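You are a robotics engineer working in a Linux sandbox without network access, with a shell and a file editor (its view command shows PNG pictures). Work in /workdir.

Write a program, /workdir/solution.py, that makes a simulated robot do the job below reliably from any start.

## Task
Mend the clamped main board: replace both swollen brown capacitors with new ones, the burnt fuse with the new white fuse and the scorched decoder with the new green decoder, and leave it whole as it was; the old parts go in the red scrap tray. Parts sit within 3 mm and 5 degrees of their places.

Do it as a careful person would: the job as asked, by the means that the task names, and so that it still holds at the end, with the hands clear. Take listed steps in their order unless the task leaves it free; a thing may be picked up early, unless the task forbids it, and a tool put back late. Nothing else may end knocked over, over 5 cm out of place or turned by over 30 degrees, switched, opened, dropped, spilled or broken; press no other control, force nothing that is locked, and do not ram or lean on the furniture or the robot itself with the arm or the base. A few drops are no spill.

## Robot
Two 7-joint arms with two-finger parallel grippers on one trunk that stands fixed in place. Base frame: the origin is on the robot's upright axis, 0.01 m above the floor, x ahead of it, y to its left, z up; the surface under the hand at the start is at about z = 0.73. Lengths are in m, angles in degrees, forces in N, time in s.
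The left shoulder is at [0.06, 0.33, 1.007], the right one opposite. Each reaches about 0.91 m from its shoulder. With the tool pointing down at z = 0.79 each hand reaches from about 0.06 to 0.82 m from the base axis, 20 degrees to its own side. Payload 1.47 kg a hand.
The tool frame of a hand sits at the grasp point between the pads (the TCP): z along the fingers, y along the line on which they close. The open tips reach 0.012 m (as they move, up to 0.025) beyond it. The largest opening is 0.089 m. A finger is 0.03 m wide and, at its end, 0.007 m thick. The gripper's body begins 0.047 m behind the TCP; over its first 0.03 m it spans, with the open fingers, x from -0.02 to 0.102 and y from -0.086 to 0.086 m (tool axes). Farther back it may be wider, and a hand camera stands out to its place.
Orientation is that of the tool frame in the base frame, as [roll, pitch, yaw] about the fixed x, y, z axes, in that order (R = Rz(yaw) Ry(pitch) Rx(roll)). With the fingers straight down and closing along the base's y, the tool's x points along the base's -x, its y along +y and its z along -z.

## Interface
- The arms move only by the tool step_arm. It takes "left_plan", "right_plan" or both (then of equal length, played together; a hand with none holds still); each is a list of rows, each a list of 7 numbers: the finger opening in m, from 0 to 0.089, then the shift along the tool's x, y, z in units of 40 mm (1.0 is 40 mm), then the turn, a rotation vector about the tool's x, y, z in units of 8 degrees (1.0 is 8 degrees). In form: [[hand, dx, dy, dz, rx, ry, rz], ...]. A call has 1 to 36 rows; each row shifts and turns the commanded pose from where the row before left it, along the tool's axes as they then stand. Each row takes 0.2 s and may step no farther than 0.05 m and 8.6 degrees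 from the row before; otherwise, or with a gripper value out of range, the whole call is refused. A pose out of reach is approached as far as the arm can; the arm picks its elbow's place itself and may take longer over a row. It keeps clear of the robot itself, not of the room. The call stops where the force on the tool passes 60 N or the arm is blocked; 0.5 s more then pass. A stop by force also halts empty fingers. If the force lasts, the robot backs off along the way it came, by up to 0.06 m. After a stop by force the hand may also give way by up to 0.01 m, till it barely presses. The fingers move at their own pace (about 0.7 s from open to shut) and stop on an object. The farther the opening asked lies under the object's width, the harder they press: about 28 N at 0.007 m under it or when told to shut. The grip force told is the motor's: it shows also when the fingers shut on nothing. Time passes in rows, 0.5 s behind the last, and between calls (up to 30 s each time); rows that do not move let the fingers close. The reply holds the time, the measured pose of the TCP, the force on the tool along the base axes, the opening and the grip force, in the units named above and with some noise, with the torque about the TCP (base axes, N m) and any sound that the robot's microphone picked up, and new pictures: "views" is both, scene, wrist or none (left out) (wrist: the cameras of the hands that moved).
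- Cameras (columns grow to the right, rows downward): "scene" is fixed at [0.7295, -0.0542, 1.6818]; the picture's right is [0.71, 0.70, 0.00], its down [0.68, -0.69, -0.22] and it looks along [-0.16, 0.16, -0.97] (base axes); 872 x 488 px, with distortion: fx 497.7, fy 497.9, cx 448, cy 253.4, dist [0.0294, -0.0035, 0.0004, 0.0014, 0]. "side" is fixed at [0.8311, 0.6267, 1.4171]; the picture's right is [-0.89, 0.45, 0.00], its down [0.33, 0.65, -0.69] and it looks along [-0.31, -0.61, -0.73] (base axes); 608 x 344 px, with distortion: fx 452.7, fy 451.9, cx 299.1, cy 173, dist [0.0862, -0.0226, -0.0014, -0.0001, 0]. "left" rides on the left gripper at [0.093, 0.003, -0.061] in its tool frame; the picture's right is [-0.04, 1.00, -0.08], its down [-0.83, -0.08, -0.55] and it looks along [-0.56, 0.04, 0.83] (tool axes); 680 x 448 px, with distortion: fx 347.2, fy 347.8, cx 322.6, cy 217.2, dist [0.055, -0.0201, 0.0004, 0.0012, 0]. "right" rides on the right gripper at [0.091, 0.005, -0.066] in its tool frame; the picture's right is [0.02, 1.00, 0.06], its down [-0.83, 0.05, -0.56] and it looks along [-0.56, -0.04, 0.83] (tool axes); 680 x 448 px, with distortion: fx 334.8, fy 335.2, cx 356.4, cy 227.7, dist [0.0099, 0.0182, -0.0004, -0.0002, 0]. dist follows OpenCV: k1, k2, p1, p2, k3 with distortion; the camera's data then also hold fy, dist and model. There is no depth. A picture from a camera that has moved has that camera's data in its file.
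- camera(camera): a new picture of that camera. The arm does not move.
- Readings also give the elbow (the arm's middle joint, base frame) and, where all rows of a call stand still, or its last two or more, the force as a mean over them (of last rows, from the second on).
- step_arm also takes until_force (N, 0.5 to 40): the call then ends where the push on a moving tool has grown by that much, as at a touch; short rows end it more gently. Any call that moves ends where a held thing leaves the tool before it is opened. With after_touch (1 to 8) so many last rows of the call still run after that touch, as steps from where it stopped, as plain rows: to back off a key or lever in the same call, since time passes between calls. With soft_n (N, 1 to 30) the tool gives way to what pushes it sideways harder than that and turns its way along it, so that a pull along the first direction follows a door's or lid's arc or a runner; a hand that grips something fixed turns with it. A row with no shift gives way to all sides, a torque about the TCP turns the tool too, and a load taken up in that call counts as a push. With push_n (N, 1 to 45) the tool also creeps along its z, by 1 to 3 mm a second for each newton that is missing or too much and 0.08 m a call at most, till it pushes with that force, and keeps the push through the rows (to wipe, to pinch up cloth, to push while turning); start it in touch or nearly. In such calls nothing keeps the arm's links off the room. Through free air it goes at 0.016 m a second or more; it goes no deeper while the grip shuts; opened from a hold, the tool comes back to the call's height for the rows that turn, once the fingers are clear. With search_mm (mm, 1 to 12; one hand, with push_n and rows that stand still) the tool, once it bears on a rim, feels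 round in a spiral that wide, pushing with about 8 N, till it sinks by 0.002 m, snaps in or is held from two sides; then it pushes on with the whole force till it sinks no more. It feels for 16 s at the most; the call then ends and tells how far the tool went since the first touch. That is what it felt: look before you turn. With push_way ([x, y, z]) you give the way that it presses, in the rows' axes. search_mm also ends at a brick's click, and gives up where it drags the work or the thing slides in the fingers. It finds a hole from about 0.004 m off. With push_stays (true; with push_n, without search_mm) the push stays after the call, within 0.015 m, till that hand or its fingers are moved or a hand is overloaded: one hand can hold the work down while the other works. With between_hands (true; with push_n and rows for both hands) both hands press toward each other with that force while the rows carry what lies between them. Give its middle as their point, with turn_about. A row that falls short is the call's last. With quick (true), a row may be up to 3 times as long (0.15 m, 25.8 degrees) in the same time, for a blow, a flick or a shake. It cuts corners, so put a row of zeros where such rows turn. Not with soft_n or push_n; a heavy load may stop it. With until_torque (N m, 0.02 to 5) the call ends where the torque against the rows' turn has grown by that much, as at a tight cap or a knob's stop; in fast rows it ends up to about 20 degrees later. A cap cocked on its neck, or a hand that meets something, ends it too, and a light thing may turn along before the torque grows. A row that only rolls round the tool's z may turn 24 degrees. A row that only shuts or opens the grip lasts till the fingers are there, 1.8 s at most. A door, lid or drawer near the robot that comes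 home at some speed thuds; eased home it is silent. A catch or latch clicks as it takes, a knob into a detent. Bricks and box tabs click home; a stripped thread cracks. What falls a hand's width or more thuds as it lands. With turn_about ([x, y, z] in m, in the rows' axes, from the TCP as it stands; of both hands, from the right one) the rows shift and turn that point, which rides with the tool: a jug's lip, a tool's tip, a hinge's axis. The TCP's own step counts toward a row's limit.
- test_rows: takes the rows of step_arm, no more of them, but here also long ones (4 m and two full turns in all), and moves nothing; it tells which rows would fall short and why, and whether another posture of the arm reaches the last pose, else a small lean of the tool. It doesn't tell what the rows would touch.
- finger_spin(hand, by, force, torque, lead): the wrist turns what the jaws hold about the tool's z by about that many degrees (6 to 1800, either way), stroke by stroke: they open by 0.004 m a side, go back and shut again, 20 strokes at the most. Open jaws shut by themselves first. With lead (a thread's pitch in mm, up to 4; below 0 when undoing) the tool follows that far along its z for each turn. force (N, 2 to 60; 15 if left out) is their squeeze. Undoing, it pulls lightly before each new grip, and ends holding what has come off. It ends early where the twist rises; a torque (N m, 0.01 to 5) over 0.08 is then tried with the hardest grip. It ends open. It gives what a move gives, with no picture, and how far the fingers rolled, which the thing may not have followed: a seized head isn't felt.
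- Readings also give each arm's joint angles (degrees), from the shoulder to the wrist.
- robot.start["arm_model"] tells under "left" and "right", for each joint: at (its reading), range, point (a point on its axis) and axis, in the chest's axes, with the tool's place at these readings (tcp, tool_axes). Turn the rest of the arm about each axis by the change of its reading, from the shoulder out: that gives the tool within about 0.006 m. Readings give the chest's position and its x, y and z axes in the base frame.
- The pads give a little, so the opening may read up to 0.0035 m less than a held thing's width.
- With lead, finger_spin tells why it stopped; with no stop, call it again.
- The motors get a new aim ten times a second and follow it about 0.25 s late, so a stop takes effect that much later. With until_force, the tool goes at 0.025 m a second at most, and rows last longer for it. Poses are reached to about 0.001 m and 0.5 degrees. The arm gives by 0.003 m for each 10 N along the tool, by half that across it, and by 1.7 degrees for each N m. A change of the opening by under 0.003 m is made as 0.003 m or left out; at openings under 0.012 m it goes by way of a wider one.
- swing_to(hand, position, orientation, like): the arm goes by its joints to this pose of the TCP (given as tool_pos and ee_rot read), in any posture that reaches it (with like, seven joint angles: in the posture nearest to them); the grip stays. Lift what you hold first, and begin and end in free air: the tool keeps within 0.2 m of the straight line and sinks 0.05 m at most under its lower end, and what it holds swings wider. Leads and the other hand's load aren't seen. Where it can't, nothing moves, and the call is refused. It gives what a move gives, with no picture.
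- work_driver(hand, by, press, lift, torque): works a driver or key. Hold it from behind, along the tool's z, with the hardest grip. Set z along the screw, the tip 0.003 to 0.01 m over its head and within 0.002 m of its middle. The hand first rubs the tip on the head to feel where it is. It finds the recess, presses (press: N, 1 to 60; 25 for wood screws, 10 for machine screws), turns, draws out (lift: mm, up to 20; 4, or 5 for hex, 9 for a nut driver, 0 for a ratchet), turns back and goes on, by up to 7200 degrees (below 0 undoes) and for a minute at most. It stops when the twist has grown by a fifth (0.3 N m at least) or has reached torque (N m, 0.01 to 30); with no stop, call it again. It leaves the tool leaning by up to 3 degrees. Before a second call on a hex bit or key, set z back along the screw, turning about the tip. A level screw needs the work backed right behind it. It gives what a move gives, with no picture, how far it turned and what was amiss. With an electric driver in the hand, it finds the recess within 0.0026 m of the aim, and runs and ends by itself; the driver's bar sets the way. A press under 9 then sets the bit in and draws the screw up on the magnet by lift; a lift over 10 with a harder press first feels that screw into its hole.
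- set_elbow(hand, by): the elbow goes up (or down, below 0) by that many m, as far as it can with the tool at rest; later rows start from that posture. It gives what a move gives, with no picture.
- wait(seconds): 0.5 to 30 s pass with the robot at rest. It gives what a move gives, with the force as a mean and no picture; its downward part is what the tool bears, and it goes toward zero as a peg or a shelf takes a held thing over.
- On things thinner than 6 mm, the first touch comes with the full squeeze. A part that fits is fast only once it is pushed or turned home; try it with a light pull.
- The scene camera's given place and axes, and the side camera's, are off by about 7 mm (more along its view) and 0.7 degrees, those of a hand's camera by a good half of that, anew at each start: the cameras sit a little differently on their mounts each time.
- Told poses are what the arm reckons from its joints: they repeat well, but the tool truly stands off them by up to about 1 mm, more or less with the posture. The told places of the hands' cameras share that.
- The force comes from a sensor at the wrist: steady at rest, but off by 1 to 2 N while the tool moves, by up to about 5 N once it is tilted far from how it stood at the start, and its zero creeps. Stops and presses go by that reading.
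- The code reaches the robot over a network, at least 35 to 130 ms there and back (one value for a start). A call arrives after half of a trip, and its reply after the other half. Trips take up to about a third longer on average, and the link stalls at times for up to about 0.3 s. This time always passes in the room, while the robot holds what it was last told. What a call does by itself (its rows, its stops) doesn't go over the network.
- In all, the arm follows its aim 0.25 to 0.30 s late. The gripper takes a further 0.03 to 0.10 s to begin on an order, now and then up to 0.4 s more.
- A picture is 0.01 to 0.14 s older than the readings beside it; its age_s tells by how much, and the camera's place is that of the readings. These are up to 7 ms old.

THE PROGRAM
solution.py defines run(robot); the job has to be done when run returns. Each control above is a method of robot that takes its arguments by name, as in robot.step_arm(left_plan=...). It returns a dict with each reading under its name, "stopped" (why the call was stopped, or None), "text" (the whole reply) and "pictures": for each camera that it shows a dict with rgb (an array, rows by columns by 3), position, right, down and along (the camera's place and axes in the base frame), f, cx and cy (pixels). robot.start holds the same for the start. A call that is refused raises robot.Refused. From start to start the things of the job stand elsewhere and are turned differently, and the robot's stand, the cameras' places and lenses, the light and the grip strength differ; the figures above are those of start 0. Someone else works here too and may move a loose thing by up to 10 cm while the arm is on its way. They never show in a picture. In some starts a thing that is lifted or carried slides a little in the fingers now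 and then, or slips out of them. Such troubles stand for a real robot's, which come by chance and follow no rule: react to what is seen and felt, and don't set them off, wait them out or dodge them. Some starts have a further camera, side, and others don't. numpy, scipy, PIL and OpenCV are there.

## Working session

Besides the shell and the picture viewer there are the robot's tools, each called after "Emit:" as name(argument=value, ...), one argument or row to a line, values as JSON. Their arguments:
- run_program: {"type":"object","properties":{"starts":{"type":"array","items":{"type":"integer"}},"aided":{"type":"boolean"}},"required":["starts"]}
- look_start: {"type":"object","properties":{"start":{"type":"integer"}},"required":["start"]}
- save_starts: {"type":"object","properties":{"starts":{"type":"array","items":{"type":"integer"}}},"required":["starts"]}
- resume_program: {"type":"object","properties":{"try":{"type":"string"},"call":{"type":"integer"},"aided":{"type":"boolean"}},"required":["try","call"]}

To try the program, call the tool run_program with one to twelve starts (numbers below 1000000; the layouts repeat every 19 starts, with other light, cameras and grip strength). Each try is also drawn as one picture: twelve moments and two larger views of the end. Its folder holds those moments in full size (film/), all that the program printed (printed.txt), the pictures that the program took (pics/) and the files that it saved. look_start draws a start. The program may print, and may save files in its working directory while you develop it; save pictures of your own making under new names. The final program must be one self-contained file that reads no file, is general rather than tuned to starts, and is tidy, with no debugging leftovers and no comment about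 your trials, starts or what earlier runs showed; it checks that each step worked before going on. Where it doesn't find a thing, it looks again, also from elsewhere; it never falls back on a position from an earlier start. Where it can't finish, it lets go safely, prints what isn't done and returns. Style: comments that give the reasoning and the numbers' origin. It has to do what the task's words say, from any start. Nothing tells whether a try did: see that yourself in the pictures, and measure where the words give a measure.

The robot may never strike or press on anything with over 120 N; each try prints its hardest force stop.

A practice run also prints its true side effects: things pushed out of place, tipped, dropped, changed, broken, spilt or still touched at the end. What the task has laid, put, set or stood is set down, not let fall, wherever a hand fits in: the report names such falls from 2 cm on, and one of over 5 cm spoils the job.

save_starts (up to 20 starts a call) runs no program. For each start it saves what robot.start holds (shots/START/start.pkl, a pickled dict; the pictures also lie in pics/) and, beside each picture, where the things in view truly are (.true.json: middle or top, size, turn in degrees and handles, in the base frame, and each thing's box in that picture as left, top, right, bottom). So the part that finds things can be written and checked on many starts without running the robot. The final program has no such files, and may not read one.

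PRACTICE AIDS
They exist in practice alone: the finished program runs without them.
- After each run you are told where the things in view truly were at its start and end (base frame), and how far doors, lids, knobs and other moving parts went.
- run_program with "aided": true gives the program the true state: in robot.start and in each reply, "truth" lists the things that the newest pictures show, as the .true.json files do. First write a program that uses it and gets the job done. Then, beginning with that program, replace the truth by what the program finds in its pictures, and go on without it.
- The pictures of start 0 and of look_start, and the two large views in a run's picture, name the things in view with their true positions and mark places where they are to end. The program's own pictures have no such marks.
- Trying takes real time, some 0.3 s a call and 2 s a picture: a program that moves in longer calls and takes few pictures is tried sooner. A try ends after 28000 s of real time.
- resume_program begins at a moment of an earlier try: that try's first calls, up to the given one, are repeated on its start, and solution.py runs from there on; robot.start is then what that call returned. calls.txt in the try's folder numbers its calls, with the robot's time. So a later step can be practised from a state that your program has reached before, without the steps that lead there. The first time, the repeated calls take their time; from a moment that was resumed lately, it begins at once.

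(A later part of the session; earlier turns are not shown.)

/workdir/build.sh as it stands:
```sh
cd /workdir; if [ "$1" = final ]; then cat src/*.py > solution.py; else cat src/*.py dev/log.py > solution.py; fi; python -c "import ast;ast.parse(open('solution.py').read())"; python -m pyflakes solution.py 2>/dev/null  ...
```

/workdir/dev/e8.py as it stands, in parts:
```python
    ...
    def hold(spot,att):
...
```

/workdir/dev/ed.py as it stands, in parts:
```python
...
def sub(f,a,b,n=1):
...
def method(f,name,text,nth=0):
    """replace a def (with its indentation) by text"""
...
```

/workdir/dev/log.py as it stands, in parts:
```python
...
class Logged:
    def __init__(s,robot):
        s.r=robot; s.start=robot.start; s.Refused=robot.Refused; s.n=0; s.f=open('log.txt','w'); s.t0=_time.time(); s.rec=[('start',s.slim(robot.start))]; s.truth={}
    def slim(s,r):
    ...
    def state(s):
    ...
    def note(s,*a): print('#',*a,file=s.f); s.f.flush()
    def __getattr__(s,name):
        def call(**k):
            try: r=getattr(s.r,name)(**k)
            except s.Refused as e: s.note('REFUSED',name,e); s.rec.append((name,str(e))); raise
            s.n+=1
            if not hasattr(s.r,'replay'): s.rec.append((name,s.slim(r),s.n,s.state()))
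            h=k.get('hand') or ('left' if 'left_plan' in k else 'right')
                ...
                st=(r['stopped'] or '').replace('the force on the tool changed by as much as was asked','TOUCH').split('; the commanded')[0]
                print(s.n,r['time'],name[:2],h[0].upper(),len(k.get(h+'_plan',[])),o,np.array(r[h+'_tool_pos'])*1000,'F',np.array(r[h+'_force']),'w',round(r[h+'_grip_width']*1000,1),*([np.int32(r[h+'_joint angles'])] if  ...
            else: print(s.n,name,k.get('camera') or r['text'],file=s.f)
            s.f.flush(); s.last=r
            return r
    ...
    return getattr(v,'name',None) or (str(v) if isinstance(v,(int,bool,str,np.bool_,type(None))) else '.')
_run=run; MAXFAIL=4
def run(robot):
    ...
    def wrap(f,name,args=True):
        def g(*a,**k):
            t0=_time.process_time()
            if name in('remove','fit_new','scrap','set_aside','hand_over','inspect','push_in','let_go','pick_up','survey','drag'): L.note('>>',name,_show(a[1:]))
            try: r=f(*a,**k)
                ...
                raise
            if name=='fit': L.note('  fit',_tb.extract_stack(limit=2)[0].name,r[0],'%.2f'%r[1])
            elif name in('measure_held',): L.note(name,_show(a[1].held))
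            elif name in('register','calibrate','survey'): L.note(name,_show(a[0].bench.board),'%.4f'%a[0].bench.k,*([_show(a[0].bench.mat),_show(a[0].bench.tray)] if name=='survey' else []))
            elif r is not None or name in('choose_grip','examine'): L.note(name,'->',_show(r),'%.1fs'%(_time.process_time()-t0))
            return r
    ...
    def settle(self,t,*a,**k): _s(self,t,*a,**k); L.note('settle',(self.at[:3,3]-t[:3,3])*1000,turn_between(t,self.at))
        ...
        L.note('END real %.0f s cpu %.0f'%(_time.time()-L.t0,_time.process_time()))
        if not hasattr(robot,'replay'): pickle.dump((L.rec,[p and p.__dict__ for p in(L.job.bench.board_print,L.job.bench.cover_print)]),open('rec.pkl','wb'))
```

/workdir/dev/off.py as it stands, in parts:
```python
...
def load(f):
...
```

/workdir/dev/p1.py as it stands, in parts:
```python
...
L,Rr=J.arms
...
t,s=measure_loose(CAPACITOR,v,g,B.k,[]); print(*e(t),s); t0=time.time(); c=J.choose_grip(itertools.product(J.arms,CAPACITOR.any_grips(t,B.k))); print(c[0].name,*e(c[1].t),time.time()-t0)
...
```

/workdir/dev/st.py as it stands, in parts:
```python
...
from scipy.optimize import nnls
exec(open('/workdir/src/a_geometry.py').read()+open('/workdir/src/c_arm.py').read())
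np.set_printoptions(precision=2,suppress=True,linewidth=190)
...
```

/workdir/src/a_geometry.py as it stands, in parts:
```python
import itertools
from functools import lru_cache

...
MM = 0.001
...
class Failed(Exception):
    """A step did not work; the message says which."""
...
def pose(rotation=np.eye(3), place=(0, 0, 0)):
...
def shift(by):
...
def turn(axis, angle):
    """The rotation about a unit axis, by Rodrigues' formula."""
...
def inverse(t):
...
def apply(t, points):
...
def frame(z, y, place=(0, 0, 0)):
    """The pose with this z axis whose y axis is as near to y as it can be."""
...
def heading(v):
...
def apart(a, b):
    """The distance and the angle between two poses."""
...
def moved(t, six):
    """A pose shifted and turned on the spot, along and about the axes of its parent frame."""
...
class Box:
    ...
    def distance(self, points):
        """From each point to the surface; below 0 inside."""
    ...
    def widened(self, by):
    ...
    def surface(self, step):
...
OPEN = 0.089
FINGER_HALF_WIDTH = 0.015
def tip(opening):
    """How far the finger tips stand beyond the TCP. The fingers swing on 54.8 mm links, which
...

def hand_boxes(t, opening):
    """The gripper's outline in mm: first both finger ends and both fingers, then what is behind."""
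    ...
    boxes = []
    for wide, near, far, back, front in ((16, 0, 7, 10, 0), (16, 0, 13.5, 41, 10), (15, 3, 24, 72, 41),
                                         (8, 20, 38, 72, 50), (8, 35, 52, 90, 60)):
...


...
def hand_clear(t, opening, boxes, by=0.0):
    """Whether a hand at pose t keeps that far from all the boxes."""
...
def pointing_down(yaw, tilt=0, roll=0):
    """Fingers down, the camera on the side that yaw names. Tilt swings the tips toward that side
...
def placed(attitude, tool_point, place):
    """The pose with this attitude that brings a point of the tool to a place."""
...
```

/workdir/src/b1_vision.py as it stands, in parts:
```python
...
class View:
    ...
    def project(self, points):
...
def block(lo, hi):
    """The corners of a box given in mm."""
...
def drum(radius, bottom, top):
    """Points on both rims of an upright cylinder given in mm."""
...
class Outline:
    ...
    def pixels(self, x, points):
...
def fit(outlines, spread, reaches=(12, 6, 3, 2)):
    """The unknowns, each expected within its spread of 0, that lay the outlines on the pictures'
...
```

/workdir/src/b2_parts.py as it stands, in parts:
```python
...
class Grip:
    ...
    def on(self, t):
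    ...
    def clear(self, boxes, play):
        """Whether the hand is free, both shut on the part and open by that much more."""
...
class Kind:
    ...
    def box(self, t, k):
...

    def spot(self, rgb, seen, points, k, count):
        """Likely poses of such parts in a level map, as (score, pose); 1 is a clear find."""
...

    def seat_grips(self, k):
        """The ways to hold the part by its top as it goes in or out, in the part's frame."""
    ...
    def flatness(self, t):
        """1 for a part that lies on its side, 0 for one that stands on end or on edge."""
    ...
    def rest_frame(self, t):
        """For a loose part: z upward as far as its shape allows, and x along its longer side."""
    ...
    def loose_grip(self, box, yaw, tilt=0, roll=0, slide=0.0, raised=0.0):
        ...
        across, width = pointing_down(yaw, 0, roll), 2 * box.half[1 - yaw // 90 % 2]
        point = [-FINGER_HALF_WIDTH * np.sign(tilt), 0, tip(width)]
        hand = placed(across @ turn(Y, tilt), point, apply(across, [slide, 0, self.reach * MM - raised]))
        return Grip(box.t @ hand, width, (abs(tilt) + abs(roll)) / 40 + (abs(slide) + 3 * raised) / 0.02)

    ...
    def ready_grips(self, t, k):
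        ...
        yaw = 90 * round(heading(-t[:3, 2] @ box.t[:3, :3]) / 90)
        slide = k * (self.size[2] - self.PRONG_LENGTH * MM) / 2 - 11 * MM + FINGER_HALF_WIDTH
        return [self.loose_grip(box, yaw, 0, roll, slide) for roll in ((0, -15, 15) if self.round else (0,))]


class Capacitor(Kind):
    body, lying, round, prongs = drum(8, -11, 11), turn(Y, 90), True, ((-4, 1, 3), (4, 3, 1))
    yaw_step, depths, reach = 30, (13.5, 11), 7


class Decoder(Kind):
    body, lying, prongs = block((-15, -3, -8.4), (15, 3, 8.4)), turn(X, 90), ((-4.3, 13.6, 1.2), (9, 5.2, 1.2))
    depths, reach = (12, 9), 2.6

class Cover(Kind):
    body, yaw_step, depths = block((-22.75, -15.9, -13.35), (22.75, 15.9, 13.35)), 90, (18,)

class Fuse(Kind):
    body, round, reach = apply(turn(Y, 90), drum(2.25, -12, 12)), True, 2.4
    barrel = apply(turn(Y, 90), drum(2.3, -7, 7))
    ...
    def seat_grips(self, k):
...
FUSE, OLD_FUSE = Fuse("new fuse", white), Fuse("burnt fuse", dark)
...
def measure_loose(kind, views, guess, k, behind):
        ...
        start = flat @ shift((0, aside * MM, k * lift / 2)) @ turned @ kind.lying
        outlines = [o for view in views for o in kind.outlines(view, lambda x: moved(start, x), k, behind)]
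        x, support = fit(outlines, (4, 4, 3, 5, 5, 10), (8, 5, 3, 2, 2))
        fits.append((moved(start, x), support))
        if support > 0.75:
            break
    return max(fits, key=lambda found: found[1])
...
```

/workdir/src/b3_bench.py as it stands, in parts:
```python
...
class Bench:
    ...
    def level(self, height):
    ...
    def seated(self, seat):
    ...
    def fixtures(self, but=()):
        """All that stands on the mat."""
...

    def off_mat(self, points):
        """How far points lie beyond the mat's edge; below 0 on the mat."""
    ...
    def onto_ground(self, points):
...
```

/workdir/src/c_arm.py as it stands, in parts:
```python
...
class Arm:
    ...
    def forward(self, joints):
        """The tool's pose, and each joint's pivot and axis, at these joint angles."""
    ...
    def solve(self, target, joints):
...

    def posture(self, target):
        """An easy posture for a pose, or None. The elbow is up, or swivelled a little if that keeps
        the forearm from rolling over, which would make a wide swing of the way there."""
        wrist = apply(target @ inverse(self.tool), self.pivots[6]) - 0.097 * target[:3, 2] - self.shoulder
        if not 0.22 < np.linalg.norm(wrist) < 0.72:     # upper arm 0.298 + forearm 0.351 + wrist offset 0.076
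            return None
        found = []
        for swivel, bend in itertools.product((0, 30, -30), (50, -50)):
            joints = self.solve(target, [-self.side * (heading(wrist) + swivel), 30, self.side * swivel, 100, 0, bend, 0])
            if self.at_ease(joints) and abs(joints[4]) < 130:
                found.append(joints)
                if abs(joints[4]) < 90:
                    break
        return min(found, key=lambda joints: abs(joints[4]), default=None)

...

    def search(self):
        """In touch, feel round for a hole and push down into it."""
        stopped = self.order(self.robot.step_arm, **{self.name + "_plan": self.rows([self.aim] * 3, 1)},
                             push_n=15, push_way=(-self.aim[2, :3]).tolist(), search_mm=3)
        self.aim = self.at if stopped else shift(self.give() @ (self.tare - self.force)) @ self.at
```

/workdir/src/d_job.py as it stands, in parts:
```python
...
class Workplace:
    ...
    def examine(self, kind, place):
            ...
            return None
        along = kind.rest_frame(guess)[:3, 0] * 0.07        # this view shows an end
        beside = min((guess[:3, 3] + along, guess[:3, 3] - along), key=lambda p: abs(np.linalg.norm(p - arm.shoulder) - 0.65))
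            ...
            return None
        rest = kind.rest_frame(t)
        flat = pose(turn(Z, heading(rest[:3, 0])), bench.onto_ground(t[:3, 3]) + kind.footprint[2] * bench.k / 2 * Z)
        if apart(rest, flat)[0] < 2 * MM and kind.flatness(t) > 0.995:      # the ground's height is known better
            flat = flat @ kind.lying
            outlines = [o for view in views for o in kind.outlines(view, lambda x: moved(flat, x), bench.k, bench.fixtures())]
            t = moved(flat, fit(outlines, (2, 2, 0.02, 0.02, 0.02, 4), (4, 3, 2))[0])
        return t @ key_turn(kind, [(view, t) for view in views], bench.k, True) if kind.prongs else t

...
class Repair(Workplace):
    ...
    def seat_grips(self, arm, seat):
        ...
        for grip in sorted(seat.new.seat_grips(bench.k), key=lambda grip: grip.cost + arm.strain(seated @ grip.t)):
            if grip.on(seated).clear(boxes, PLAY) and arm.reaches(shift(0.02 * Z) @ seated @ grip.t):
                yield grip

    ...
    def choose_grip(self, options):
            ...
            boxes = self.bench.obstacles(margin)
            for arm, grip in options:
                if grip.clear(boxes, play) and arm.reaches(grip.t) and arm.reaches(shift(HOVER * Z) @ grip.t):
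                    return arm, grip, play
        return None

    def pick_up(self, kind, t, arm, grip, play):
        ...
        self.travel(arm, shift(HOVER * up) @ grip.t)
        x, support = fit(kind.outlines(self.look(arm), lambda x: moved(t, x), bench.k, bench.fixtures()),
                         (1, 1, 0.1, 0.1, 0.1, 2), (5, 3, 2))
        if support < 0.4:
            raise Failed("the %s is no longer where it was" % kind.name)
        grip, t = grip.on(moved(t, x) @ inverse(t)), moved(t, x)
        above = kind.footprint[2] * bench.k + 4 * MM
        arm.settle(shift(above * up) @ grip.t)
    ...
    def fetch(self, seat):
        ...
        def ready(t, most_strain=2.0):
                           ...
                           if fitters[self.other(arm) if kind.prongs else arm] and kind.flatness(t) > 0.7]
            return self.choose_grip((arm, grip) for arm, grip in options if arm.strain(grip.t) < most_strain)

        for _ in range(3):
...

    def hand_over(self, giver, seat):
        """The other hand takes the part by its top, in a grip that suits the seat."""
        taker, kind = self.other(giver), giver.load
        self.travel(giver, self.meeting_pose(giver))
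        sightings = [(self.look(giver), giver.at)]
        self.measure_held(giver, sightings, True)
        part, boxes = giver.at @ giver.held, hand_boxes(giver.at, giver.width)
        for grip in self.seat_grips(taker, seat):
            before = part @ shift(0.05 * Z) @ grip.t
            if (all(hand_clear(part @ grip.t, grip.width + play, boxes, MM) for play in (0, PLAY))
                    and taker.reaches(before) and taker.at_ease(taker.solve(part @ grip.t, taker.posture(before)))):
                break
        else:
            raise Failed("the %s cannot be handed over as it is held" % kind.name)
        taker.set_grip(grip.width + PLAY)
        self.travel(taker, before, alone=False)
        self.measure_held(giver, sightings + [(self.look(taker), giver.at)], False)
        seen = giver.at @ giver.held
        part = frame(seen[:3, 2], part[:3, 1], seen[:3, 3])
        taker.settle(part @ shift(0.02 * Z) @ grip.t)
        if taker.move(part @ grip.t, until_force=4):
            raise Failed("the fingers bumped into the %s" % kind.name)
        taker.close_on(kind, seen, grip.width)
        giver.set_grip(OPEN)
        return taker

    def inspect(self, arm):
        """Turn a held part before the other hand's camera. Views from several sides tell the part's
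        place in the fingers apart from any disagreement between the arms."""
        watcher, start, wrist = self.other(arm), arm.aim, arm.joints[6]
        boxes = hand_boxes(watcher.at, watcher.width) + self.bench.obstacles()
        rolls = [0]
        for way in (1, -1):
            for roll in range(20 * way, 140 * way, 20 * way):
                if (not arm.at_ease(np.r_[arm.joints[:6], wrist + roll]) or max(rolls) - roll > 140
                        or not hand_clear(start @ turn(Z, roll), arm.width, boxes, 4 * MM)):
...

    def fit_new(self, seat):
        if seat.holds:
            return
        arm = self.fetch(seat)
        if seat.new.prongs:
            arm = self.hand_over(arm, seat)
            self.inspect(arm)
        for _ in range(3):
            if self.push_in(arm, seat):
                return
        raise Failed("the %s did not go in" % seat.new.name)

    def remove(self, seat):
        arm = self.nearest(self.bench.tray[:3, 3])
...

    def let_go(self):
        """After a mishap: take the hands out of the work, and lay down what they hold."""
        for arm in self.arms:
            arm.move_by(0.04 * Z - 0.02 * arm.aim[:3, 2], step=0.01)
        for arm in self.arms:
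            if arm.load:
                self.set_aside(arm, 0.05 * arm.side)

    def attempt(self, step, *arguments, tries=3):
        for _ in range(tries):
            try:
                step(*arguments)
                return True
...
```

```bash
cd /workdir && grep -E "^# survey" runs/013_start*/log.txt | cut -c1-220; W=150 ./lg 013_start2 224 231 a; W=150 ./lg 013_start2 532 572 a | grep "#"; W=150 ./lg 013_start1 438 453 a | grep -E "#|camera";  W=150 ./lg 013_start1 580 667 a | grep -E "examine|put_down|TOUCH|camera|measure_loose"; grep -h "# settle" runs/013_start*/log.txt | wc -l; grep -h -E "^[0-9]+ [0-9.]+ st . 12 " runs/013_start*/log.txt | grep -v until | wc -l
```

```text
runs/013_start1/log.txt:# survey T([616.0 -94.9 777.2] [0.0 0.0 -86.0]) 1.3048 T([612.3 -114.9 752.1] [0.0 0.0 -83.0]) T([667.2 -351.8 752.0] [0.0 -0.0 97.0])
runs/013_start2/log.txt:# survey T([659.8 -5.1 769.2] [0.0 0.0 -88.0]) 1.2432 T([670.1 17.7 745.3] [0.0 0.0 -96.0]) T([668.8 -213.0 745.4] [0.0 0.0 84.0])
runs/013_start3/log.txt:# survey T([598.9 -16.3 776.5] [0.0 0.0 -88.0]) 1.2994 T([588.6 -24.7 751.6] [-0.0 0.0 -88.0]) T([622.2 -264.7 751.6] [0.0 -0.0 92.0])
224:# >> hand_over (left seat:capacitor)
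225:160 245 st L 3 [494.4 40.8 862.6] F [0 -0.5 -0.4] w 20 
226:161 247.9 sw L 0 [430.5 0.2 874.1] F [0.6 -0.1 -0.5] w 20 [29 5 1 135 75 38 59] 
227:162 248.9 st L 2 [430.3 0.3 858.9] F [0.6 0 -0.4] w 20 
228:163 camera left
229:# fit measure_held [1.5 -0.1 -1.9 0.1 0.9 -0.5 0 0 0] 1.00
230:# measure_held T([-15.4 -0.1 15.4] [85 76 -95])
231:# FAILED in hand_over the capacitor cannot be handed over as it is held
532:# >> fit_(seat:fuse)
539:# spot_loose -> ((1.54 decoder T([560.9 150.2 741.4] [90 0 0]))) 0.9s
540:# examine -> None 1.2s
545:# spot_loose -> ((2.03 fuse T([656.2 330.2 748.1] [0 0 40]))) 0.9s
550:# fit measure_loose [-0.4 0.1 0.7 -1.4 1.4 3] 0.87
551:# fit examine [0.2 0.1 0 0 0 0.4] 0.95
552:# examine -> T([656 330.4 748.1] [0 0 43]) 1.2s
553:# choose_grip -> None 0.0s
554:# choose_grip -> (left Grip(T([656 330.4 770] [180 0 43]) 5.6 c0.0) 0.014) 0.0s
555:# >> pick_up (fuse T([656 330.4 748.1] [0 0 43]) left Grip(T([656 330.4 770] [180 0 43]) 5.6 c0.0) 0.014)
561:# fit pick_up [-1.5 -1 0 0 0 0.8] 0.84
563:# settle [-0.2 0.1 0.3] [-0.2 -0.1 0.2]
569:# >> set_aside (left 0.05 .)
438:# >> fit_(seat:fuse)
445:322 camera left
446:# spot_loose -> ((1.17 decoder T([478.8 -6.1 748] [90 0 10])) (1.36 fuse T([584.8 19.9 755] [0 0 30])) (0.711 fuse T([484.8 -29.1 747] [0 0 110]))
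448:324 camera left
449:# fit measure_loose [-0.1 -1 0.1 -6.3 7.6 3.8] 0.81
450:# examine -> T([584.7 18.8 755.1] [-1 10 34]) 1.3s
451:# choose_grip -> None 0.0s
452:# choose_grip -> None 1.0s
453:# FAILED in fit_the fuse cannot be gripped where it lies
585:418 camera right
588:420 camera right
589:# fit measure_loose [0.1 0 2.8 -3.9 -6.4 -3.5] 1.00
590:# examine -> T([473.4 -6.6 750.8] [96 5 -163]) 1.3s
599:426 camera left
609:433 camera left
614:437 706 st L 10 until_=3 [414.7 17.5 777.6] F [-0.2 -0.3 -0.9] w 40 TOUCH 
618:# put_down -> T([415.9 21.7 751] [96 5 -163]) 0.1s
622:444 camera left
625:446 camera left
626:# fit measure_loose [-0.2 0.2 -1.9 -8.1 1.9 -3.7] 1.00
627:# examine -> T([415.7 19.9 746.1] [97 -4 -164]) 1.6s
635:451 camera left
645:458 camera left
650:462 740.4 st L 10 until_=3 [419.4 23.9 773.2] F [-0.4 -0.6 0] w 40 TOUCH 
654:# put_down -> T([416.4 26.4 746] [97 -4 -162]) 0.1s
658:469 camera left
662:472 camera left
663:# fit measure_loose [0 -0.1 0 1.8 1.5 -3.9] 1.00
664:# fit examine [0 0 0 0 0 0] 1.00
665:# examine -> T([417.3 23.2 748] [90 0 -164]) 1.3s
52
47
```

```bash
cd /workdir && python dev/pp.py 013_start1 322:200,60,500,280 324:200,60,560,320 418:200,60,500,280 444:200,60,500,280 446 406:220,60,520,280
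```

```text
(no output)
```

View /workdir/pics/m.png

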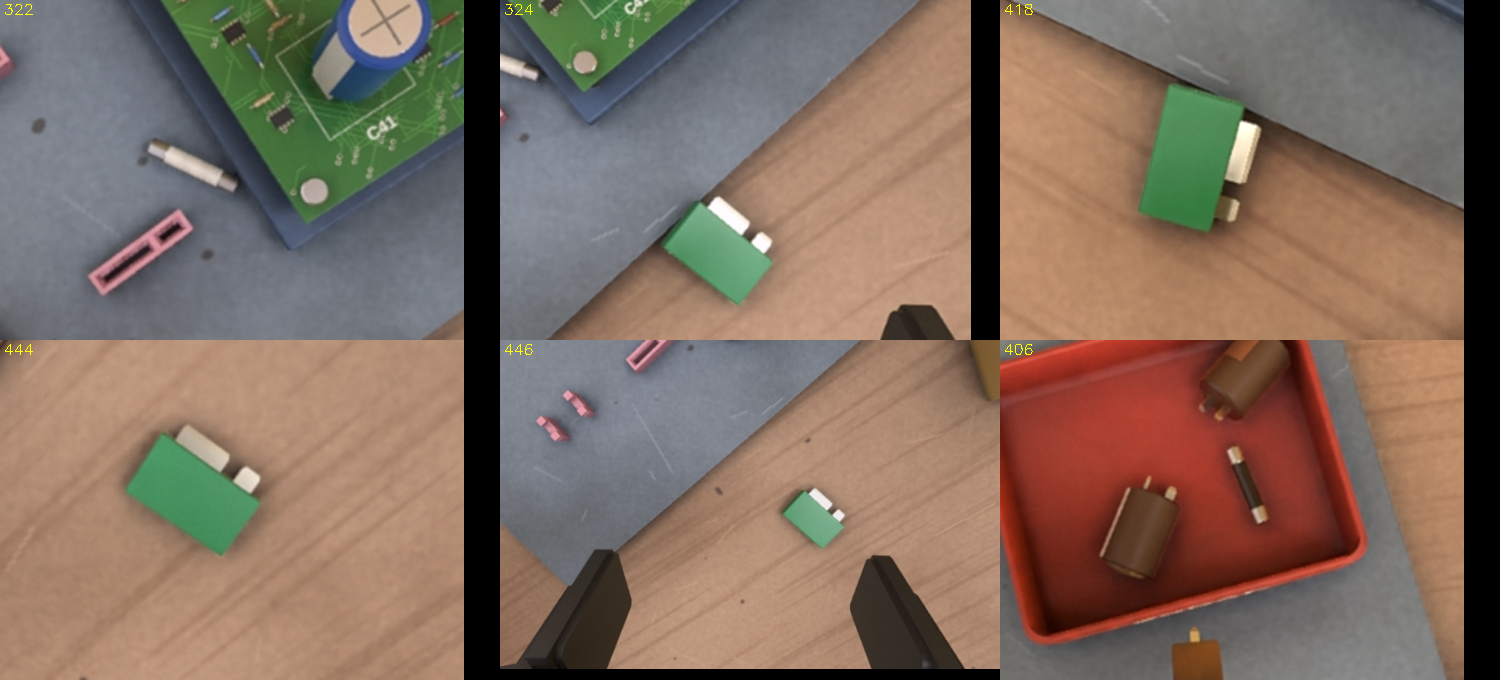

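```bash
cd /workdir/dev && cat p1.py && cat ed.py && cat > h1.py <<'E'
from off import *
st=pickle.load(open('../shots/2/start.pkl','rb'))
class Rb: start=st; Refused=Exception
J=Repair(Rb); B=J.bench
B.board=pose(turn(Z,-88),[.6598,-.0051,.7692]); B.k=1.2432; B.mat=pose(turn(Z,-96),[.6701,.0177,.7453]); B.tray=pose(turn(Z,84),[.6688,-.213,.7454]); B.tray_size=B.TRAY*B.k
for s in B.capacitors: s.holds=None
giver,taker=J.arms
held=pose(Rotation.from_euler('xyz',[85,76,-95],degrees=True).as_matrix(),[-.0154,0,.0154])
grips=list(J.seat_grips(taker,B.capacitors[0])); print(len(grips))
for x in(.43,.47,.51):
  at=pose(pointing_down(90,-45),(x,0,B.level(0)+.09)); part=at@held; boxes=hand_boxes(at,.02)
  for g in grips[:12]:
    before=part@shift(.05*Z)@g.t
    q=taker.solve(before,[20,0,0,130,50,50,0])
    print(x,round(heading(g.t[:3,0])),round(g.cost,2),all(hand_clear(part@g.t,g.width+p,boxes,MM) for p in(0,PLAY)),taker.reaches(before),None if q is None else np.int32(q))
E
python h1.py; python - <<'E'
import json,glob
for d in ['/workdir/shots/1','/workdir/shots/0','/workdir/shots/19']:
    f=glob.glob(d+'/pics/*scene*true.json')[0]; T=json.load(open(f)); T=T if isinstance(T,list) else T['things']
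    print([(t['name'][:9],t.get('centre')) for t in T if t['name'].startswith(('new','clam','red'))])
E
```

```text
from r12 import *
L,Rr=J.arms
e=lambda t:((t[:3,3]*1000).round(),Rotation.from_matrix(t[:3,:3]).as_euler('xyz',degrees=True).round())
v=[V(248),V(250)]; J.note_loose(v[0],np.array([.417,-.045,.75]),.13,.001); g=J.take_note(CAPACITOR,np.array([.417,-.045,.75]),.1)
t,s=measure_loose(CAPACITOR,v,g,B.k,[]); print(*e(t),s); t0=time.time(); c=J.choose_grip(itertools.product(J.arms,CAPACITOR.any_grips(t,B.k))); print(c[0].name,*e(c[1].t),time.time()-t0)
for n in(ns[7],ns[13],132,248):
    v=V(n); print([(k.name[4],'%.1f'%s) for s,k,t in B.spot_loose(v,v.t[:3,3],*((0.3,0.0015) if n<100 else (0.13,0.001)))])
B.loose=[]
for s in range(19):
    tr=json.load(open(f'../shots/{s}/pics/000_scene.true.json'))['things']; b=[t for t in tr if t['name']=='clamped main board'][0]; B.k=b['size'][0]/.1605
    B.board=pose(turn(Z,b['yaw']),[*b['centre'][:2],b['foot_top_z'][0]+.0192*B.k]); B.mat=None; o=[]; t0=time.time()
    for x in B.seats: x.holds=x.old
    for seat in(*B.capacitors,B.fuse,B.cover,B.decoder):
        try: g,p=J.plan_pull(Rr,seat); o.append('%d/%d@%d,%d'%(-e(g.t)[1][1],e(g.t)[1][2],*(apply(p,[0,-.007,tip(0)])[:2]/B.k*1000).round()))
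        except Failed: o.append('FAIL')
        o.append(''.join(a.name[0] for a in J.arms if next(J.seat_grips(a,seat),None))+' |')
        seat.holds=None if seat is B.cover else seat.holds
    print(s,*o,round(time.time()-t0))
import re
def sub(f,a,b,n=1):
    f='/workdir/src/'+f+'.py' if '/' not in f else f; s=open(f).read(); assert a in s,(f,a[:60]); open(f,'w').write(s.replace(a,b) if n==0 else s.replace(a,b,n))
def method(f,name,text,nth=0):
    """replace a def (with its indentation) by text"""
    f='/workdir/src/'+f+'.py'; s=open(f).read(); m=list(re.finditer(r'^( *)def %s\('%name,s,re.M))[nth]; ind=len(m.group(1))
    e=re.compile(r'\n+(?= {0,%d}\S)'%ind).search(s,m.end()); end=e.start() if e else len(s.rstrip('\n'))
    open(f,'w').write(s[:m.start()]+text.strip('\n')+s[end:] if text else s[:m.start()]+s[end:].lstrip('\n'))
55
0.43 120 0.4 False True [ 18   0   0 133  51  54 117]
0.43 120 0.8 False True [ 19   4   0 125  40  61 126]
0.43 90 0.4 False True [ 16   1   0 132  54  59 142]
0.43 150 0.4 False True [ 21  -4   0 137  50  47  90]
0.43 120 1.2 False True [ 21  10   0 115  31  70 133]
0.43 90 0.8 False True [ 15   9   0 122  46  69 147]
0.43 150 0.8 False True [ 24  -2   0 132  36  49 104]
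0.43 90 1.2 False True [ 14  17   0 111  41  80 150]
0.43 150 1.2 False True [ 27   0   0 125  23  54 116]
0.43 60 0.4 False True [ 13   2   0 132  59  61 166]
0.43 180 0.4 False True [ 24  -7   0 141  54  40  60]
0.43 120 1.02 False True [ 18  -1   0 133  51  54 117]
0.47 120 0.4 False True [ 16   5   0 125  49  56 118]
0.47 120 0.8 False True [ 17  10   0 116  38  63 126]
0.47 90 0.4 False True [ 14   8   0 123  53  61 143]
0.47 150 0.4 False True [ 19   2   0 129  49  49  90]
0.47 120 1.2 False True [ 19  16   0 106  30  73 133]
0.47 90 0.8 False True [ 13  15   0 113  45  72 148]
0.47 150 0.8 False True [ 22   4   0 124  35  51 103]
0.47 90 1.2 False True [ 13  24   0 101  40  83 151]
0.47 150 1.2 False True [ 25   7   0 117  22  57 114]
0.47 60 0.4 False True [ 12   9   0 124  58  63 167]
0.47 180 0.4 False True [ 21   0   0 133  52  42  59]
0.47 120 1.02 False True [ 16   5   0 125  49  56 118]
0.51 120 0.4 False True [ 15  12   0 117  48  58 118]
0.51 120 0.8 False True [ 16  17   0 107  37  66 127]
0.51 90 0.4 False True [ 12  14   0 115  51  63 144]
0.51 150 0.4 False True [ 17   9   0 121  47  51  91]
0.51 120 1.2 False True [ 17  23   0  96  29  76 133]
0.51 90 0.8 False True [ 12  22   0 103  44  74 149]
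0.51 150 0.8 False True [ 20  10   0 115  34  54 103]
0.51 90 1.2 False True [ 12  31   0  90  39  87 153]
0.51 150 1.2 False True [ 23  13   0 109  22  59 114]
0.51 60 0.4 False True [ 11  15   0 115  56  65 169]
0.51 180 0.4 False True [ 19   5   0 126  51  44  59]
0.51 120 1.02 False True [ 15  12   0 117  48  58 118]
[('clamped m', [0.616, -0.095, 0.771]), ('new blue ', [0.673, 0.147, 0.763]), ('new blue ', [0.653, 0.084, 0.763]), ('new white', [0.584, 0.019, 0.755]), ('new green', [0.475, -0.01, 0.752]), ('red scrap', None), ('red scrap', [0.666, -0.352, 0.765])]
[('clamped m', [0.653, 0.088, 0.756]), ('new blue ', [0.732, 0.256, 0.74]), ('new blue ', [0.761, 0.203, 0.74]), ('new white', [0.562, 0.364, 0.741]), ('new green', [0.526, 0.212, 0.741]), ('red scrap', None), ('red scrap', [0.691, -0.164, 0.751])]
[('clamped m', [0.653, 0.088, 0.756]), ('new blue ', [0.733, 0.256, 0.74]), ('new blue ', [0.761, 0.202, 0.74]), ('new white', [0.562, 0.364, 0.741]), ('new green', [0.526, 0.212, 0.741]), ('red scrap', None), ('red scrap', [0.691, -0.164, 0.751])]
```

```bash
cd /workdir/dev && cat > /tmp/e1.py <<'E'
import sys; sys.path.insert(0,'/workdir/dev')
from ed import *
sub('a_geometry','((16, 0, 7, 10, 0), (16, 0, 13.5, 41, 10), (15, 3, 24, 72, 41),','((15.3, 0, 7, 10, 0), (16, 0, 13.5, 41, 10), (15, 3, 24, 72, 41),')
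method('c_arm','posture','''
    def posture(self, target):
        """An easy posture for a pose, or None. The elbow is up, or swivelled a little if that keeps
        the forearm from rolling over, which would make a wide swing of the way there."""
        wrist = apply(target @ inverse(self.tool), self.pivots[6]) - 0.097 * target[:3, 2] - self.shoulder
        if not 0.22 < np.linalg.norm(wrist) < 0.72:     # upper arm 0.298 + forearm 0.351 + wrist offset 0.076
            return None
        for swivel, bend in itertools.product((0, 30, -30), (50, -50)):
            guess = [-self.side * (heading(wrist) + swivel), 30, self.side * swivel, 100, 0, bend, 0]
            joints = self.solve(target, guess)
            if self.at_ease(joints) and abs(joints[4]) < 100:
                return joints
        return None
''')
method('c_arm','swing','''
    def swing(self, target, joints, halvings=3):
        """Go to a pose by the joints. A swing that the robot refuses is made in halves, and a short
        piece that it still refuses on a straight line."""
        angles = Rotation.from_matrix(target[:3, :3]).as_euler("xyz", degrees=True)
        try:
            stopped = self.order(self.robot.swing_to, hand=self.name, position=target[:3, 3].tolist(),
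                                 orientation=angles.tolist(), like=joints.tolist())
        except NoWay:
            if not halvings:
                self.move(target)
                return
            middle = (self.joints + joints) / 2
            self.swing(self.forward(middle)[0], middle, halvings - 1)
            self.swing(target, joints, halvings - 1)
            return
        self.aim = self.at if stopped else target
        if stopped:
            raise Failed("the %s arm was stopped (%s)" % (self.name, stopped))
''')
sub('c_arm','push_n=15,','push_n=12,')
sub('d_job','''            if grip.on(seated).clear(boxes, PLAY) and arm.reaches(shift(0.02 * Z) @ seated @ grip.t):
''','''            if grip.on(seated).clear(boxes, PLAY) and arm.reaches(shift((HOVER + 0.02) * Z) @ seated @ grip.t):
''')
sub('d_job','along = kind.rest_frame(guess)[:3, 0] * 0.07 ','along = kind.rest_frame(guess)[:3, 0] * 0.09 ')
sub('d_job','''        rest = kind.rest_frame(t)
        flat = pose(turn(Z, heading(rest[:3, 0])), bench.onto_ground(t[:3, 3]) + kind.footprint[2] * bench.k / 2 * Z)
        if apart(rest, flat)[0] < 2 * MM and kind.flatness(t) > 0.995:      # the ground's height is known better
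            flat = flat @ kind.lying
            outlines = [o for view in views for o in kind.outlines(view, lambda x: moved(flat, x), bench.k, bench.fixtures())]
            t = moved(flat, fit(outlines, (2, 2, 0.02, 0.02, 0.02, 4), (4, 3, 2))[0])
''','''        # Two pictures tell height and lean poorly, so the part is taken to lie flat if that fits as well.
        middle = bench.onto_ground(t[:3, 3]) + kind.footprint[2] * bench.k / 2 * Z
        flat = pose(turn(Z, heading(kind.rest_frame(t)[:3, 0])), middle) @ kind.lying
        flat, flat_support = kind.refine(views, flat, bench.k, bench.fixtures(), (2, 2, 0.02, 0.02, 0.02, 4))
        if flat_support > support - 0.1 and bench.has_room(kind.box(flat, bench.k)):
            t = flat
''')
sub('b3_bench','''    def off_mat(self''','''    def has_room(self, box):
        """Whether a box stays out of the mat and what stands on it, as far as their places are known."""
        points = box.surface(0.005)
        return all(other.distance(points).min() > -1.5 * MM for other in self.fixtures() + self.boxes(self.mat, [self.MAT]))

    def off_mat(self''')
sub('b2_parts','''    def spot(self, rgb''','''    def refine(self, views, t, k, behind, spread, reaches=(5, 3, 2)):
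        """The pose near t that fits the views best, and its support."""
        outlines = [outline for view in views for outline in self.outlines(view, lambda x: moved(t, x), k, behind)]
        x, support = fit(outlines, spread, reaches)
        return moved(t, x), support

    def spot(self, rgb''')
sub('b2_parts','''        outlines = [o for view in views for o in kind.outlines(view, lambda x: moved(start, x), k, behind)]
        x, support = fit(outlines, (4, 4, 3, 5, 5, 10), (8, 5, 3, 2, 2))
        fits.append((moved(start, x), support))
        if support > 0.75:
''','''        fits.append(kind.refine(views, start, k, behind, (4, 4, 3, 5, 5, 10), (8, 5, 3, 2, 2)))
        if fits[-1][1] > 0.75:
''')
sub('d_job','''        x, support = fit(kind.outlines(self.look(arm), lambda x: moved(t, x), bench.k, bench.fixtures()),
                         (1, 1, 0.1, 0.1, 0.1, 2), (5, 3, 2))
        if support < 0.4:
            raise Failed("the %s is no longer where it was" % kind.name)
        grip, t = grip.on(moved(t, x) @ inverse(t)), moved(t, x)
''','''        now, support = kind.refine([self.look(arm)], t, bench.k, bench.fixtures(), (0.7, 0.7, 0.7, 0.1, 0.1, 2))
        if support < 0.4:
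            raise Failed("the %s is no longer where it was" % kind.name)
        grip, t = grip.on(now @ inverse(t)), now
''')
sub('d_job','''            return self.choose_grip((arm, grip) for arm, grip in options if arm.strain(grip.t) < most_strain)
''','''            for arm, grip in options:
                fitter = self.other(arm) if kind.prongs else arm
                grip.cost += fitters[fitter][0].cost + fitter.strain(bench.seated(seat) @ fitters[fitter][0].t)
            return self.choose_grip((arm, grip) for arm, grip in options if arm.strain(grip.t) < most_strain)
''')
method('d_job','hand_over','''
    def hand_over(self, giver, seat):
        """The other hand takes the part by its top, in a grip that suits the seat."""
        taker, kind = self.other(giver), giver.load
        self.travel(giver, self.meeting_pose(giver))
        sightings = [(self.look(giver), giver.at)]
        self.measure_held(giver, sightings, True)
        part, boxes = giver.at @ giver.held, [box.widened(MM) for box in hand_boxes(giver.at, giver.width)]

        def deepest(grip):
            """The grip, drawn back as far as the giver's fingers make necessary, or None."""
            drawn_back = (grip.on(part @ shift(back * MM * Z)) for back in range(5))
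            return next((grip for grip in drawn_back if grip.clear(boxes, PLAY)), None)

        for grip in self.seat_grips(taker, seat):
            before = part @ shift(0.05 * Z) @ grip.t
            if deepest(grip) and taker.reaches(before) and taker.at_ease(taker.solve(part @ grip.t, taker.posture(before))):
                break
        else:
            raise Failed("the %s cannot be handed over as it is held" % kind.name)
        taker.set_grip(grip.width + PLAY)
        self.travel(taker, before, alone=False)
        self.measure_held(giver, sightings + [(self.look(taker), giver.at)], False)
        seen = giver.at @ giver.held
        part = frame(seen[:3, 2], part[:3, 1], seen[:3, 3])
        grip = deepest(grip)
        if not grip:
            raise Failed("too little of the %s stands out of the fingers" % kind.name)
        taker.settle(shift(0.02 * part[:3, 2]) @ grip.t)
        if taker.move(grip.t, until_force=4):
            raise Failed("the fingers bumped into the %s" % kind.name)
        taker.close_on(kind, seen, grip.width)
        giver.set_grip(OPEN)
        return taker
''')
method('d_job','push_in','''
    def follow_slide(self, arm):
        """Look whether the held part has slid in the fingers. One picture measures less well than the
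        several before, so it counts only where the part has moved by more than 2 pixels."""
        view, t, corners = self.look(arm), arm.at @ arm.held, arm.load.body * self.bench.k
        outlines = arm.load.outlines(view, lambda x: arm.at @ moved(arm.held, x), self.bench.k)
        x, support = fit(outlines, (0.7, 0.1, 4, 0.3, 6, 0.3), (12, 6, 3, 2))
        way = view.project(apply(arm.at @ moved(arm.held, x), corners)) - view.project(apply(t, corners))
        if support > 0.6 and np.linalg.norm(way, axis=1).mean() > 2:
            arm.held = moved(arm.held, x)

    def set_in(self, arm, seat):
        """Bring the held part down into its seat, as far as it goes under 14 N: from about 20 N on it
        may slide or keel over in the fingers. True if it has entered; otherwise it is lifted again."""
        bench, kind = self.bench, seat.new
        places = [shift(seat.place * bench.k) @ turn(Z, yaw) for yaw in ((0, 180) if kind is FUSE else (0,))]

        def hand(place):
            return bench.board @ place @ inverse(arm.held)

        def entered():
            off = arm.at[:3, 3] - hand(place)[:3, 3]
            return "snap" in arm.heard or (-2 * MM < off[2] < kind.entry * MM and np.linalg.norm(off[:2]) < 4 * MM)

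        place = min(places, key=lambda place: arm.strain(hand(place)) - 9 * arm.reaches(hand(place)))
        self.hover(arm, seat, place @ inverse(arm.held))
        self.follow_slide(arm)
        arm.settle(shift(0.011 * Z) @ hand(place))
        arm.heard = ""
        if arm.touch(-0.015 * Z):
            arm.press((4, 8))
            if not entered():
                arm.search()
            if entered():
                arm.press((10, 14))
            done = entered()
            arm.bear(0)
            if done:
                return True
        arm.move_by(HOVER * Z, step=0.008)
        return False

    def press_home(self, arm, seat):
        """Let go of a part that has entered its seat, and unless it has snapped home already, press
        on its top with the shut fingers: flat, or if the hand leans, with their lower corner."""
        bench, kind = self.bench, seat.new
        seat.holds = kind
        arm.set_grip(arm.width + PLAY)
        arm.move_by(0.03 * Z, step=0.012)
        if "snap" in arm.heard:
            return True
        tilt = round(np.degrees(np.arcsin(arm.aim[2, 0])), -1)
        top = placed(pointing_down(heading(arm.aim[:3, 0]), tilt), lowest_point(0, tilt),
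                     apply(bench.seated(seat), kind.size[2] * bench.k / 2 * Z))
        arm.set_grip(0)
        arm.settle(shift(9 * MM * Z) @ top)
        if not arm.touch(-0.014 * Z):
            seat.holds = None
            bench.loose.insert(0, (kind, bench.seated(seat)))
            raise Failed("the %s has fallen off its seat" % kind.name)
        arm.press(range(8, 60, 7))      # a push fit takes up to 42 N
        arm.bear(0)
        arm.move(shift(0.03 * Z) @ top, step=0.012)
        return "snap" in arm.heard
''')
method('d_job','fit_new','''
    def fit_new(self, seat):
        if seat.holds:
            return
        arm = self.fetch(seat)
        if seat.new.prongs:
            arm = self.hand_over(arm, seat)
            self.inspect(arm)
        if not any(self.set_in(arm, seat) for _ in range(2)):
            raise Failed("the %s did not go in" % seat.new.name)
        if not self.press_home(arm, seat):
            raise Failed("the %s did not snap home" % seat.new.name)
''')
method('d_job','let_go','''
    def let_go(self):
        """After a mishap: take the hands out of the work, and lay down what they hold."""
        for arm in self.arms:
            if arm.at[2, 3] < self.bench.level(0) + 0.16:
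                with suppress(Failed):
                    arm.move_by(0.04 * Z - 0.02 * arm.aim[:3, 2], step=0.01)
        for arm in self.arms:
            if arm.load:
                with suppress(Failed):
                    self.set_aside(arm, 0.05 * arm.side)
''')
sub('a_geometry','from functools','from contextlib import suppress\nfrom functools')
sub('a_geometry','''def hand_boxes''','''def lowest_point(opening, tilt):
    """The middle of the finger tips, or if the hand is tilted, their lower corner."""
    return np.array([-FINGER_HALF_WIDTH * np.sign(tilt), 0, tip(opening)])


def hand_boxes''')
sub('b2_parts','''        point = [-FINGER_HALF_WIDTH * np.sign(tilt), 0, tip(width)]
        hand = placed(across @ turn(Y, tilt), point, apply''','''        hand = placed(across @ turn(Y, tilt), lowest_point(width, tilt), apply''')
sub('b2_parts','''/ 2 - 11 * MM + FINGER''','''/ 2 - 10.5 * MM + FINGER''')
sub('c_arm','''    def search(self):''','''    def press(self, forces):
        """In touch, press down with each force in turn, until something snaps."""
        for force in forces:
            if "snap" not in self.heard:
                self.bear(force)

    def search(self):''')
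f='/workdir/dev/log.py'
sub(f,"if not hasattr(s.r,'replay'): s.rec.append((name,s.slim(r),s.n,s.state()))","if name=='camera': s.rec.append((s.n,s.state()))")
sub(f,"s.rec=[('start',s.slim(robot.start))]","s.rec=[]")
sub(f," s.rec.append((name,str(e)));"," s.note(k);")
sub(f,"'push_in'","'set_in','press_home'"); sub(f,"push_in","set_in press_home")
sub(f,"""        if not hasattr(robot,'replay'): pickle.dump((L.rec,[p and p.__dict__ for p in(L.job.bench.board_print,L.job.bench.cover_print)]),open('rec.pkl','wb'))""",
"""        with open('rec.pkl','wb') as f: pickle.dump((L.slim(robot.start),dict(L.rec),[p and np.float16(p.image) for p in(L.job.bench.board_print,L.job.bench.cover_print)]),f)""")
sub(f,"_tb.extract_stack(limit=2)[0].name","[f.name for f in _tb.extract_stack(limit=3)[:2] if f.name not in('refine','g')][-1]")
sub(f,"elif r is not None or name in('choose_grip','examine')","elif r is not None or name=='examine'")
sub(f,"r.get('heard') or '',file=s.f)","r.get('heard') or '',file=s.f)\n                if 'search_mm' in k or 'left the' in st: s.note('TEXT',r['text'].split('\\n')[0][:300])")
sub(f,"MAXFAIL=4","MAXFAIL=5")
E
python /tmp/e1.py && cd .. && sh build.sh && cd dev && python p1.py
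```

```text
[413. -47. 756.] [ 180.    3. -161.] 0.8778381533330506
right [412. -47. 777.] [-180.   -3.   19.] 0.02961874008178711
[('c', '0.5'), ('d', '1.4'), ('f', '1.7')]
[('c', '1.5'), ('d', '1.4')]
[('c', '1.3')]
[('c', '1.0'), ('d', '1.1')]
0 20/150@-70,-24 lr | 10/120@-70,12 lr | 40/180@-70,-36 lr | -20/0@0,0 lr | -20/0@0,0 lr | 3
1 10/150@-70,-12 lr | 10/120@-70,12 lr | 40/180@-70,-36 lr | -20/0@0,0 lr | -20/0@0,0 lr | 4
2 20/150@-70,-24 lr | 10/120@-70,12 lr | 40/180@-70,-36 lr | -20/0@0,0 lr | -20/0@0,0 lr | 3
3 10/150@-70,-12 lr | 10/120@-70,12 lr | 40/180@-70,-36 lr | -20/0@0,0 lr | -20/0@0,0 lr | 4
4 10/150@-70,-12 lr | 10/120@-70,12 lr | 40/180@-70,-36 lr | -20/0@0,0 lr | -20/0@0,0 lr | 4
5 0/60@-70,-24 lr | 10/120@-70,12 lr | 40/180@-70,-36 lr | -20/0@0,0 lr | -20/0@0,0 lr | 4
6 0/60@-70,-24 lr | 10/120@-70,12 lr | 40/180@-70,-36 lr | -20/0@0,0 lr | -20/0@0,0 lr | 4
7 10/150@-70,-12 lr | 10/120@-70,12 lr | 40/180@-70,-36 lr | -20/0@0,0 lr | -20/0@0,0 lr | 4
8 20/150@-70,-24 lr | 10/120@-70,12 lr | 40/180@-70,-36 lr | -20/0@0,0 lr | -20/0@0,0 lr | 3
9 10/150@-70,-12 lr | 20/150@-70,0 lr | 40/180@-70,-36 lr | -20/0@0,0 lr | -20/0@0,0 lr | 3
10 20/150@-70,-24 lr | 10/120@-70,12 lr | 40/180@-70,-36 lr | -20/0@0,0 lr | -20/0@0,0 lr | 4
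11 20/150@-70,-24 lr | 10/120@-70,12 lr | 40/180@-70,-36 lr | -20/0@0,0 lr | -20/0@0,0 lr | 4
12 0/60@-70,-24 lr | 10/120@-70,12 lr | 40/180@-70,-36 lr | -20/0@0,0 lr | -20/0@0,0 lr | 4
13 10/150@-70,-12 lr | 10/120@-70,12 lr | 40/180@-70,-36 lr | -20/0@0,0 lr | -20/0@0,0 lr | 4
14 10/150@-70,-12 lr | 10/120@-70,12 lr | 40/180@-70,-36 lr | -20/0@0,0 lr | -20/0@0,0 lr | 3
15 10/150@-70,-12 lr | 10/120@-70,12 lr | 40/180@-70,-36 lr | -20/0@0,0 lr | -20/0@0,0 lr | 3
16 10/150@-70,-12 lr | 10/120@-70,12 lr | 40/180@-70,-36 lr | -20/0@0,0 lr | -20/0@0,0 lr | 4
17 0/60@-70,-24 lr | 10/120@-70,12 lr | 40/180@-70,-36 lr | -20/0@0,0 lr | -20/0@0,0 lr | 4
18 20/150@-70,-24 lr | 10/120@-70,12 lr | 40/180@-70,-36 lr | -20/0@0,0 lr | -20/0@0,0 lr | 3
```

```bash
cd /workdir/dev && cat > /tmp/e2.py <<'E'
import sys; sys.path.insert(0,'/workdir/dev')
from ed import *
sub('b2_parts','yaw_step, depths, reach = 30, (13.5, 11), 7','yaw_step, depths, reach, entry = 30, (13.5, 11), 7, 3.9')
sub('b2_parts','depths, reach = (12, 9), 2.6','depths, reach, entry = (12, 9), 2.6, 5.1')
sub('b2_parts','''    body, yaw_step, depths = block((-22.75, -15.9, -13.35), (22.75, 15.9, 13.35)), 90, (18,)''','''    body = block((-22.75, -15.9, -13.35), (22.75, 15.9, 13.35))
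    yaw_step, depths, entry = 90, (18,), 2.9''')
sub('b2_parts','''    body, round, reach = apply(turn(Y, 90), drum(2.25, -12, 12)), True, 2.4''','''    body, round, reach, entry = apply(turn(Y, 90), drum(2.25, -12, 12)), True, 2.4, 4.5''')
E
python /tmp/e2.py && cd .. && sh build.sh
```

```text
(no output)
```

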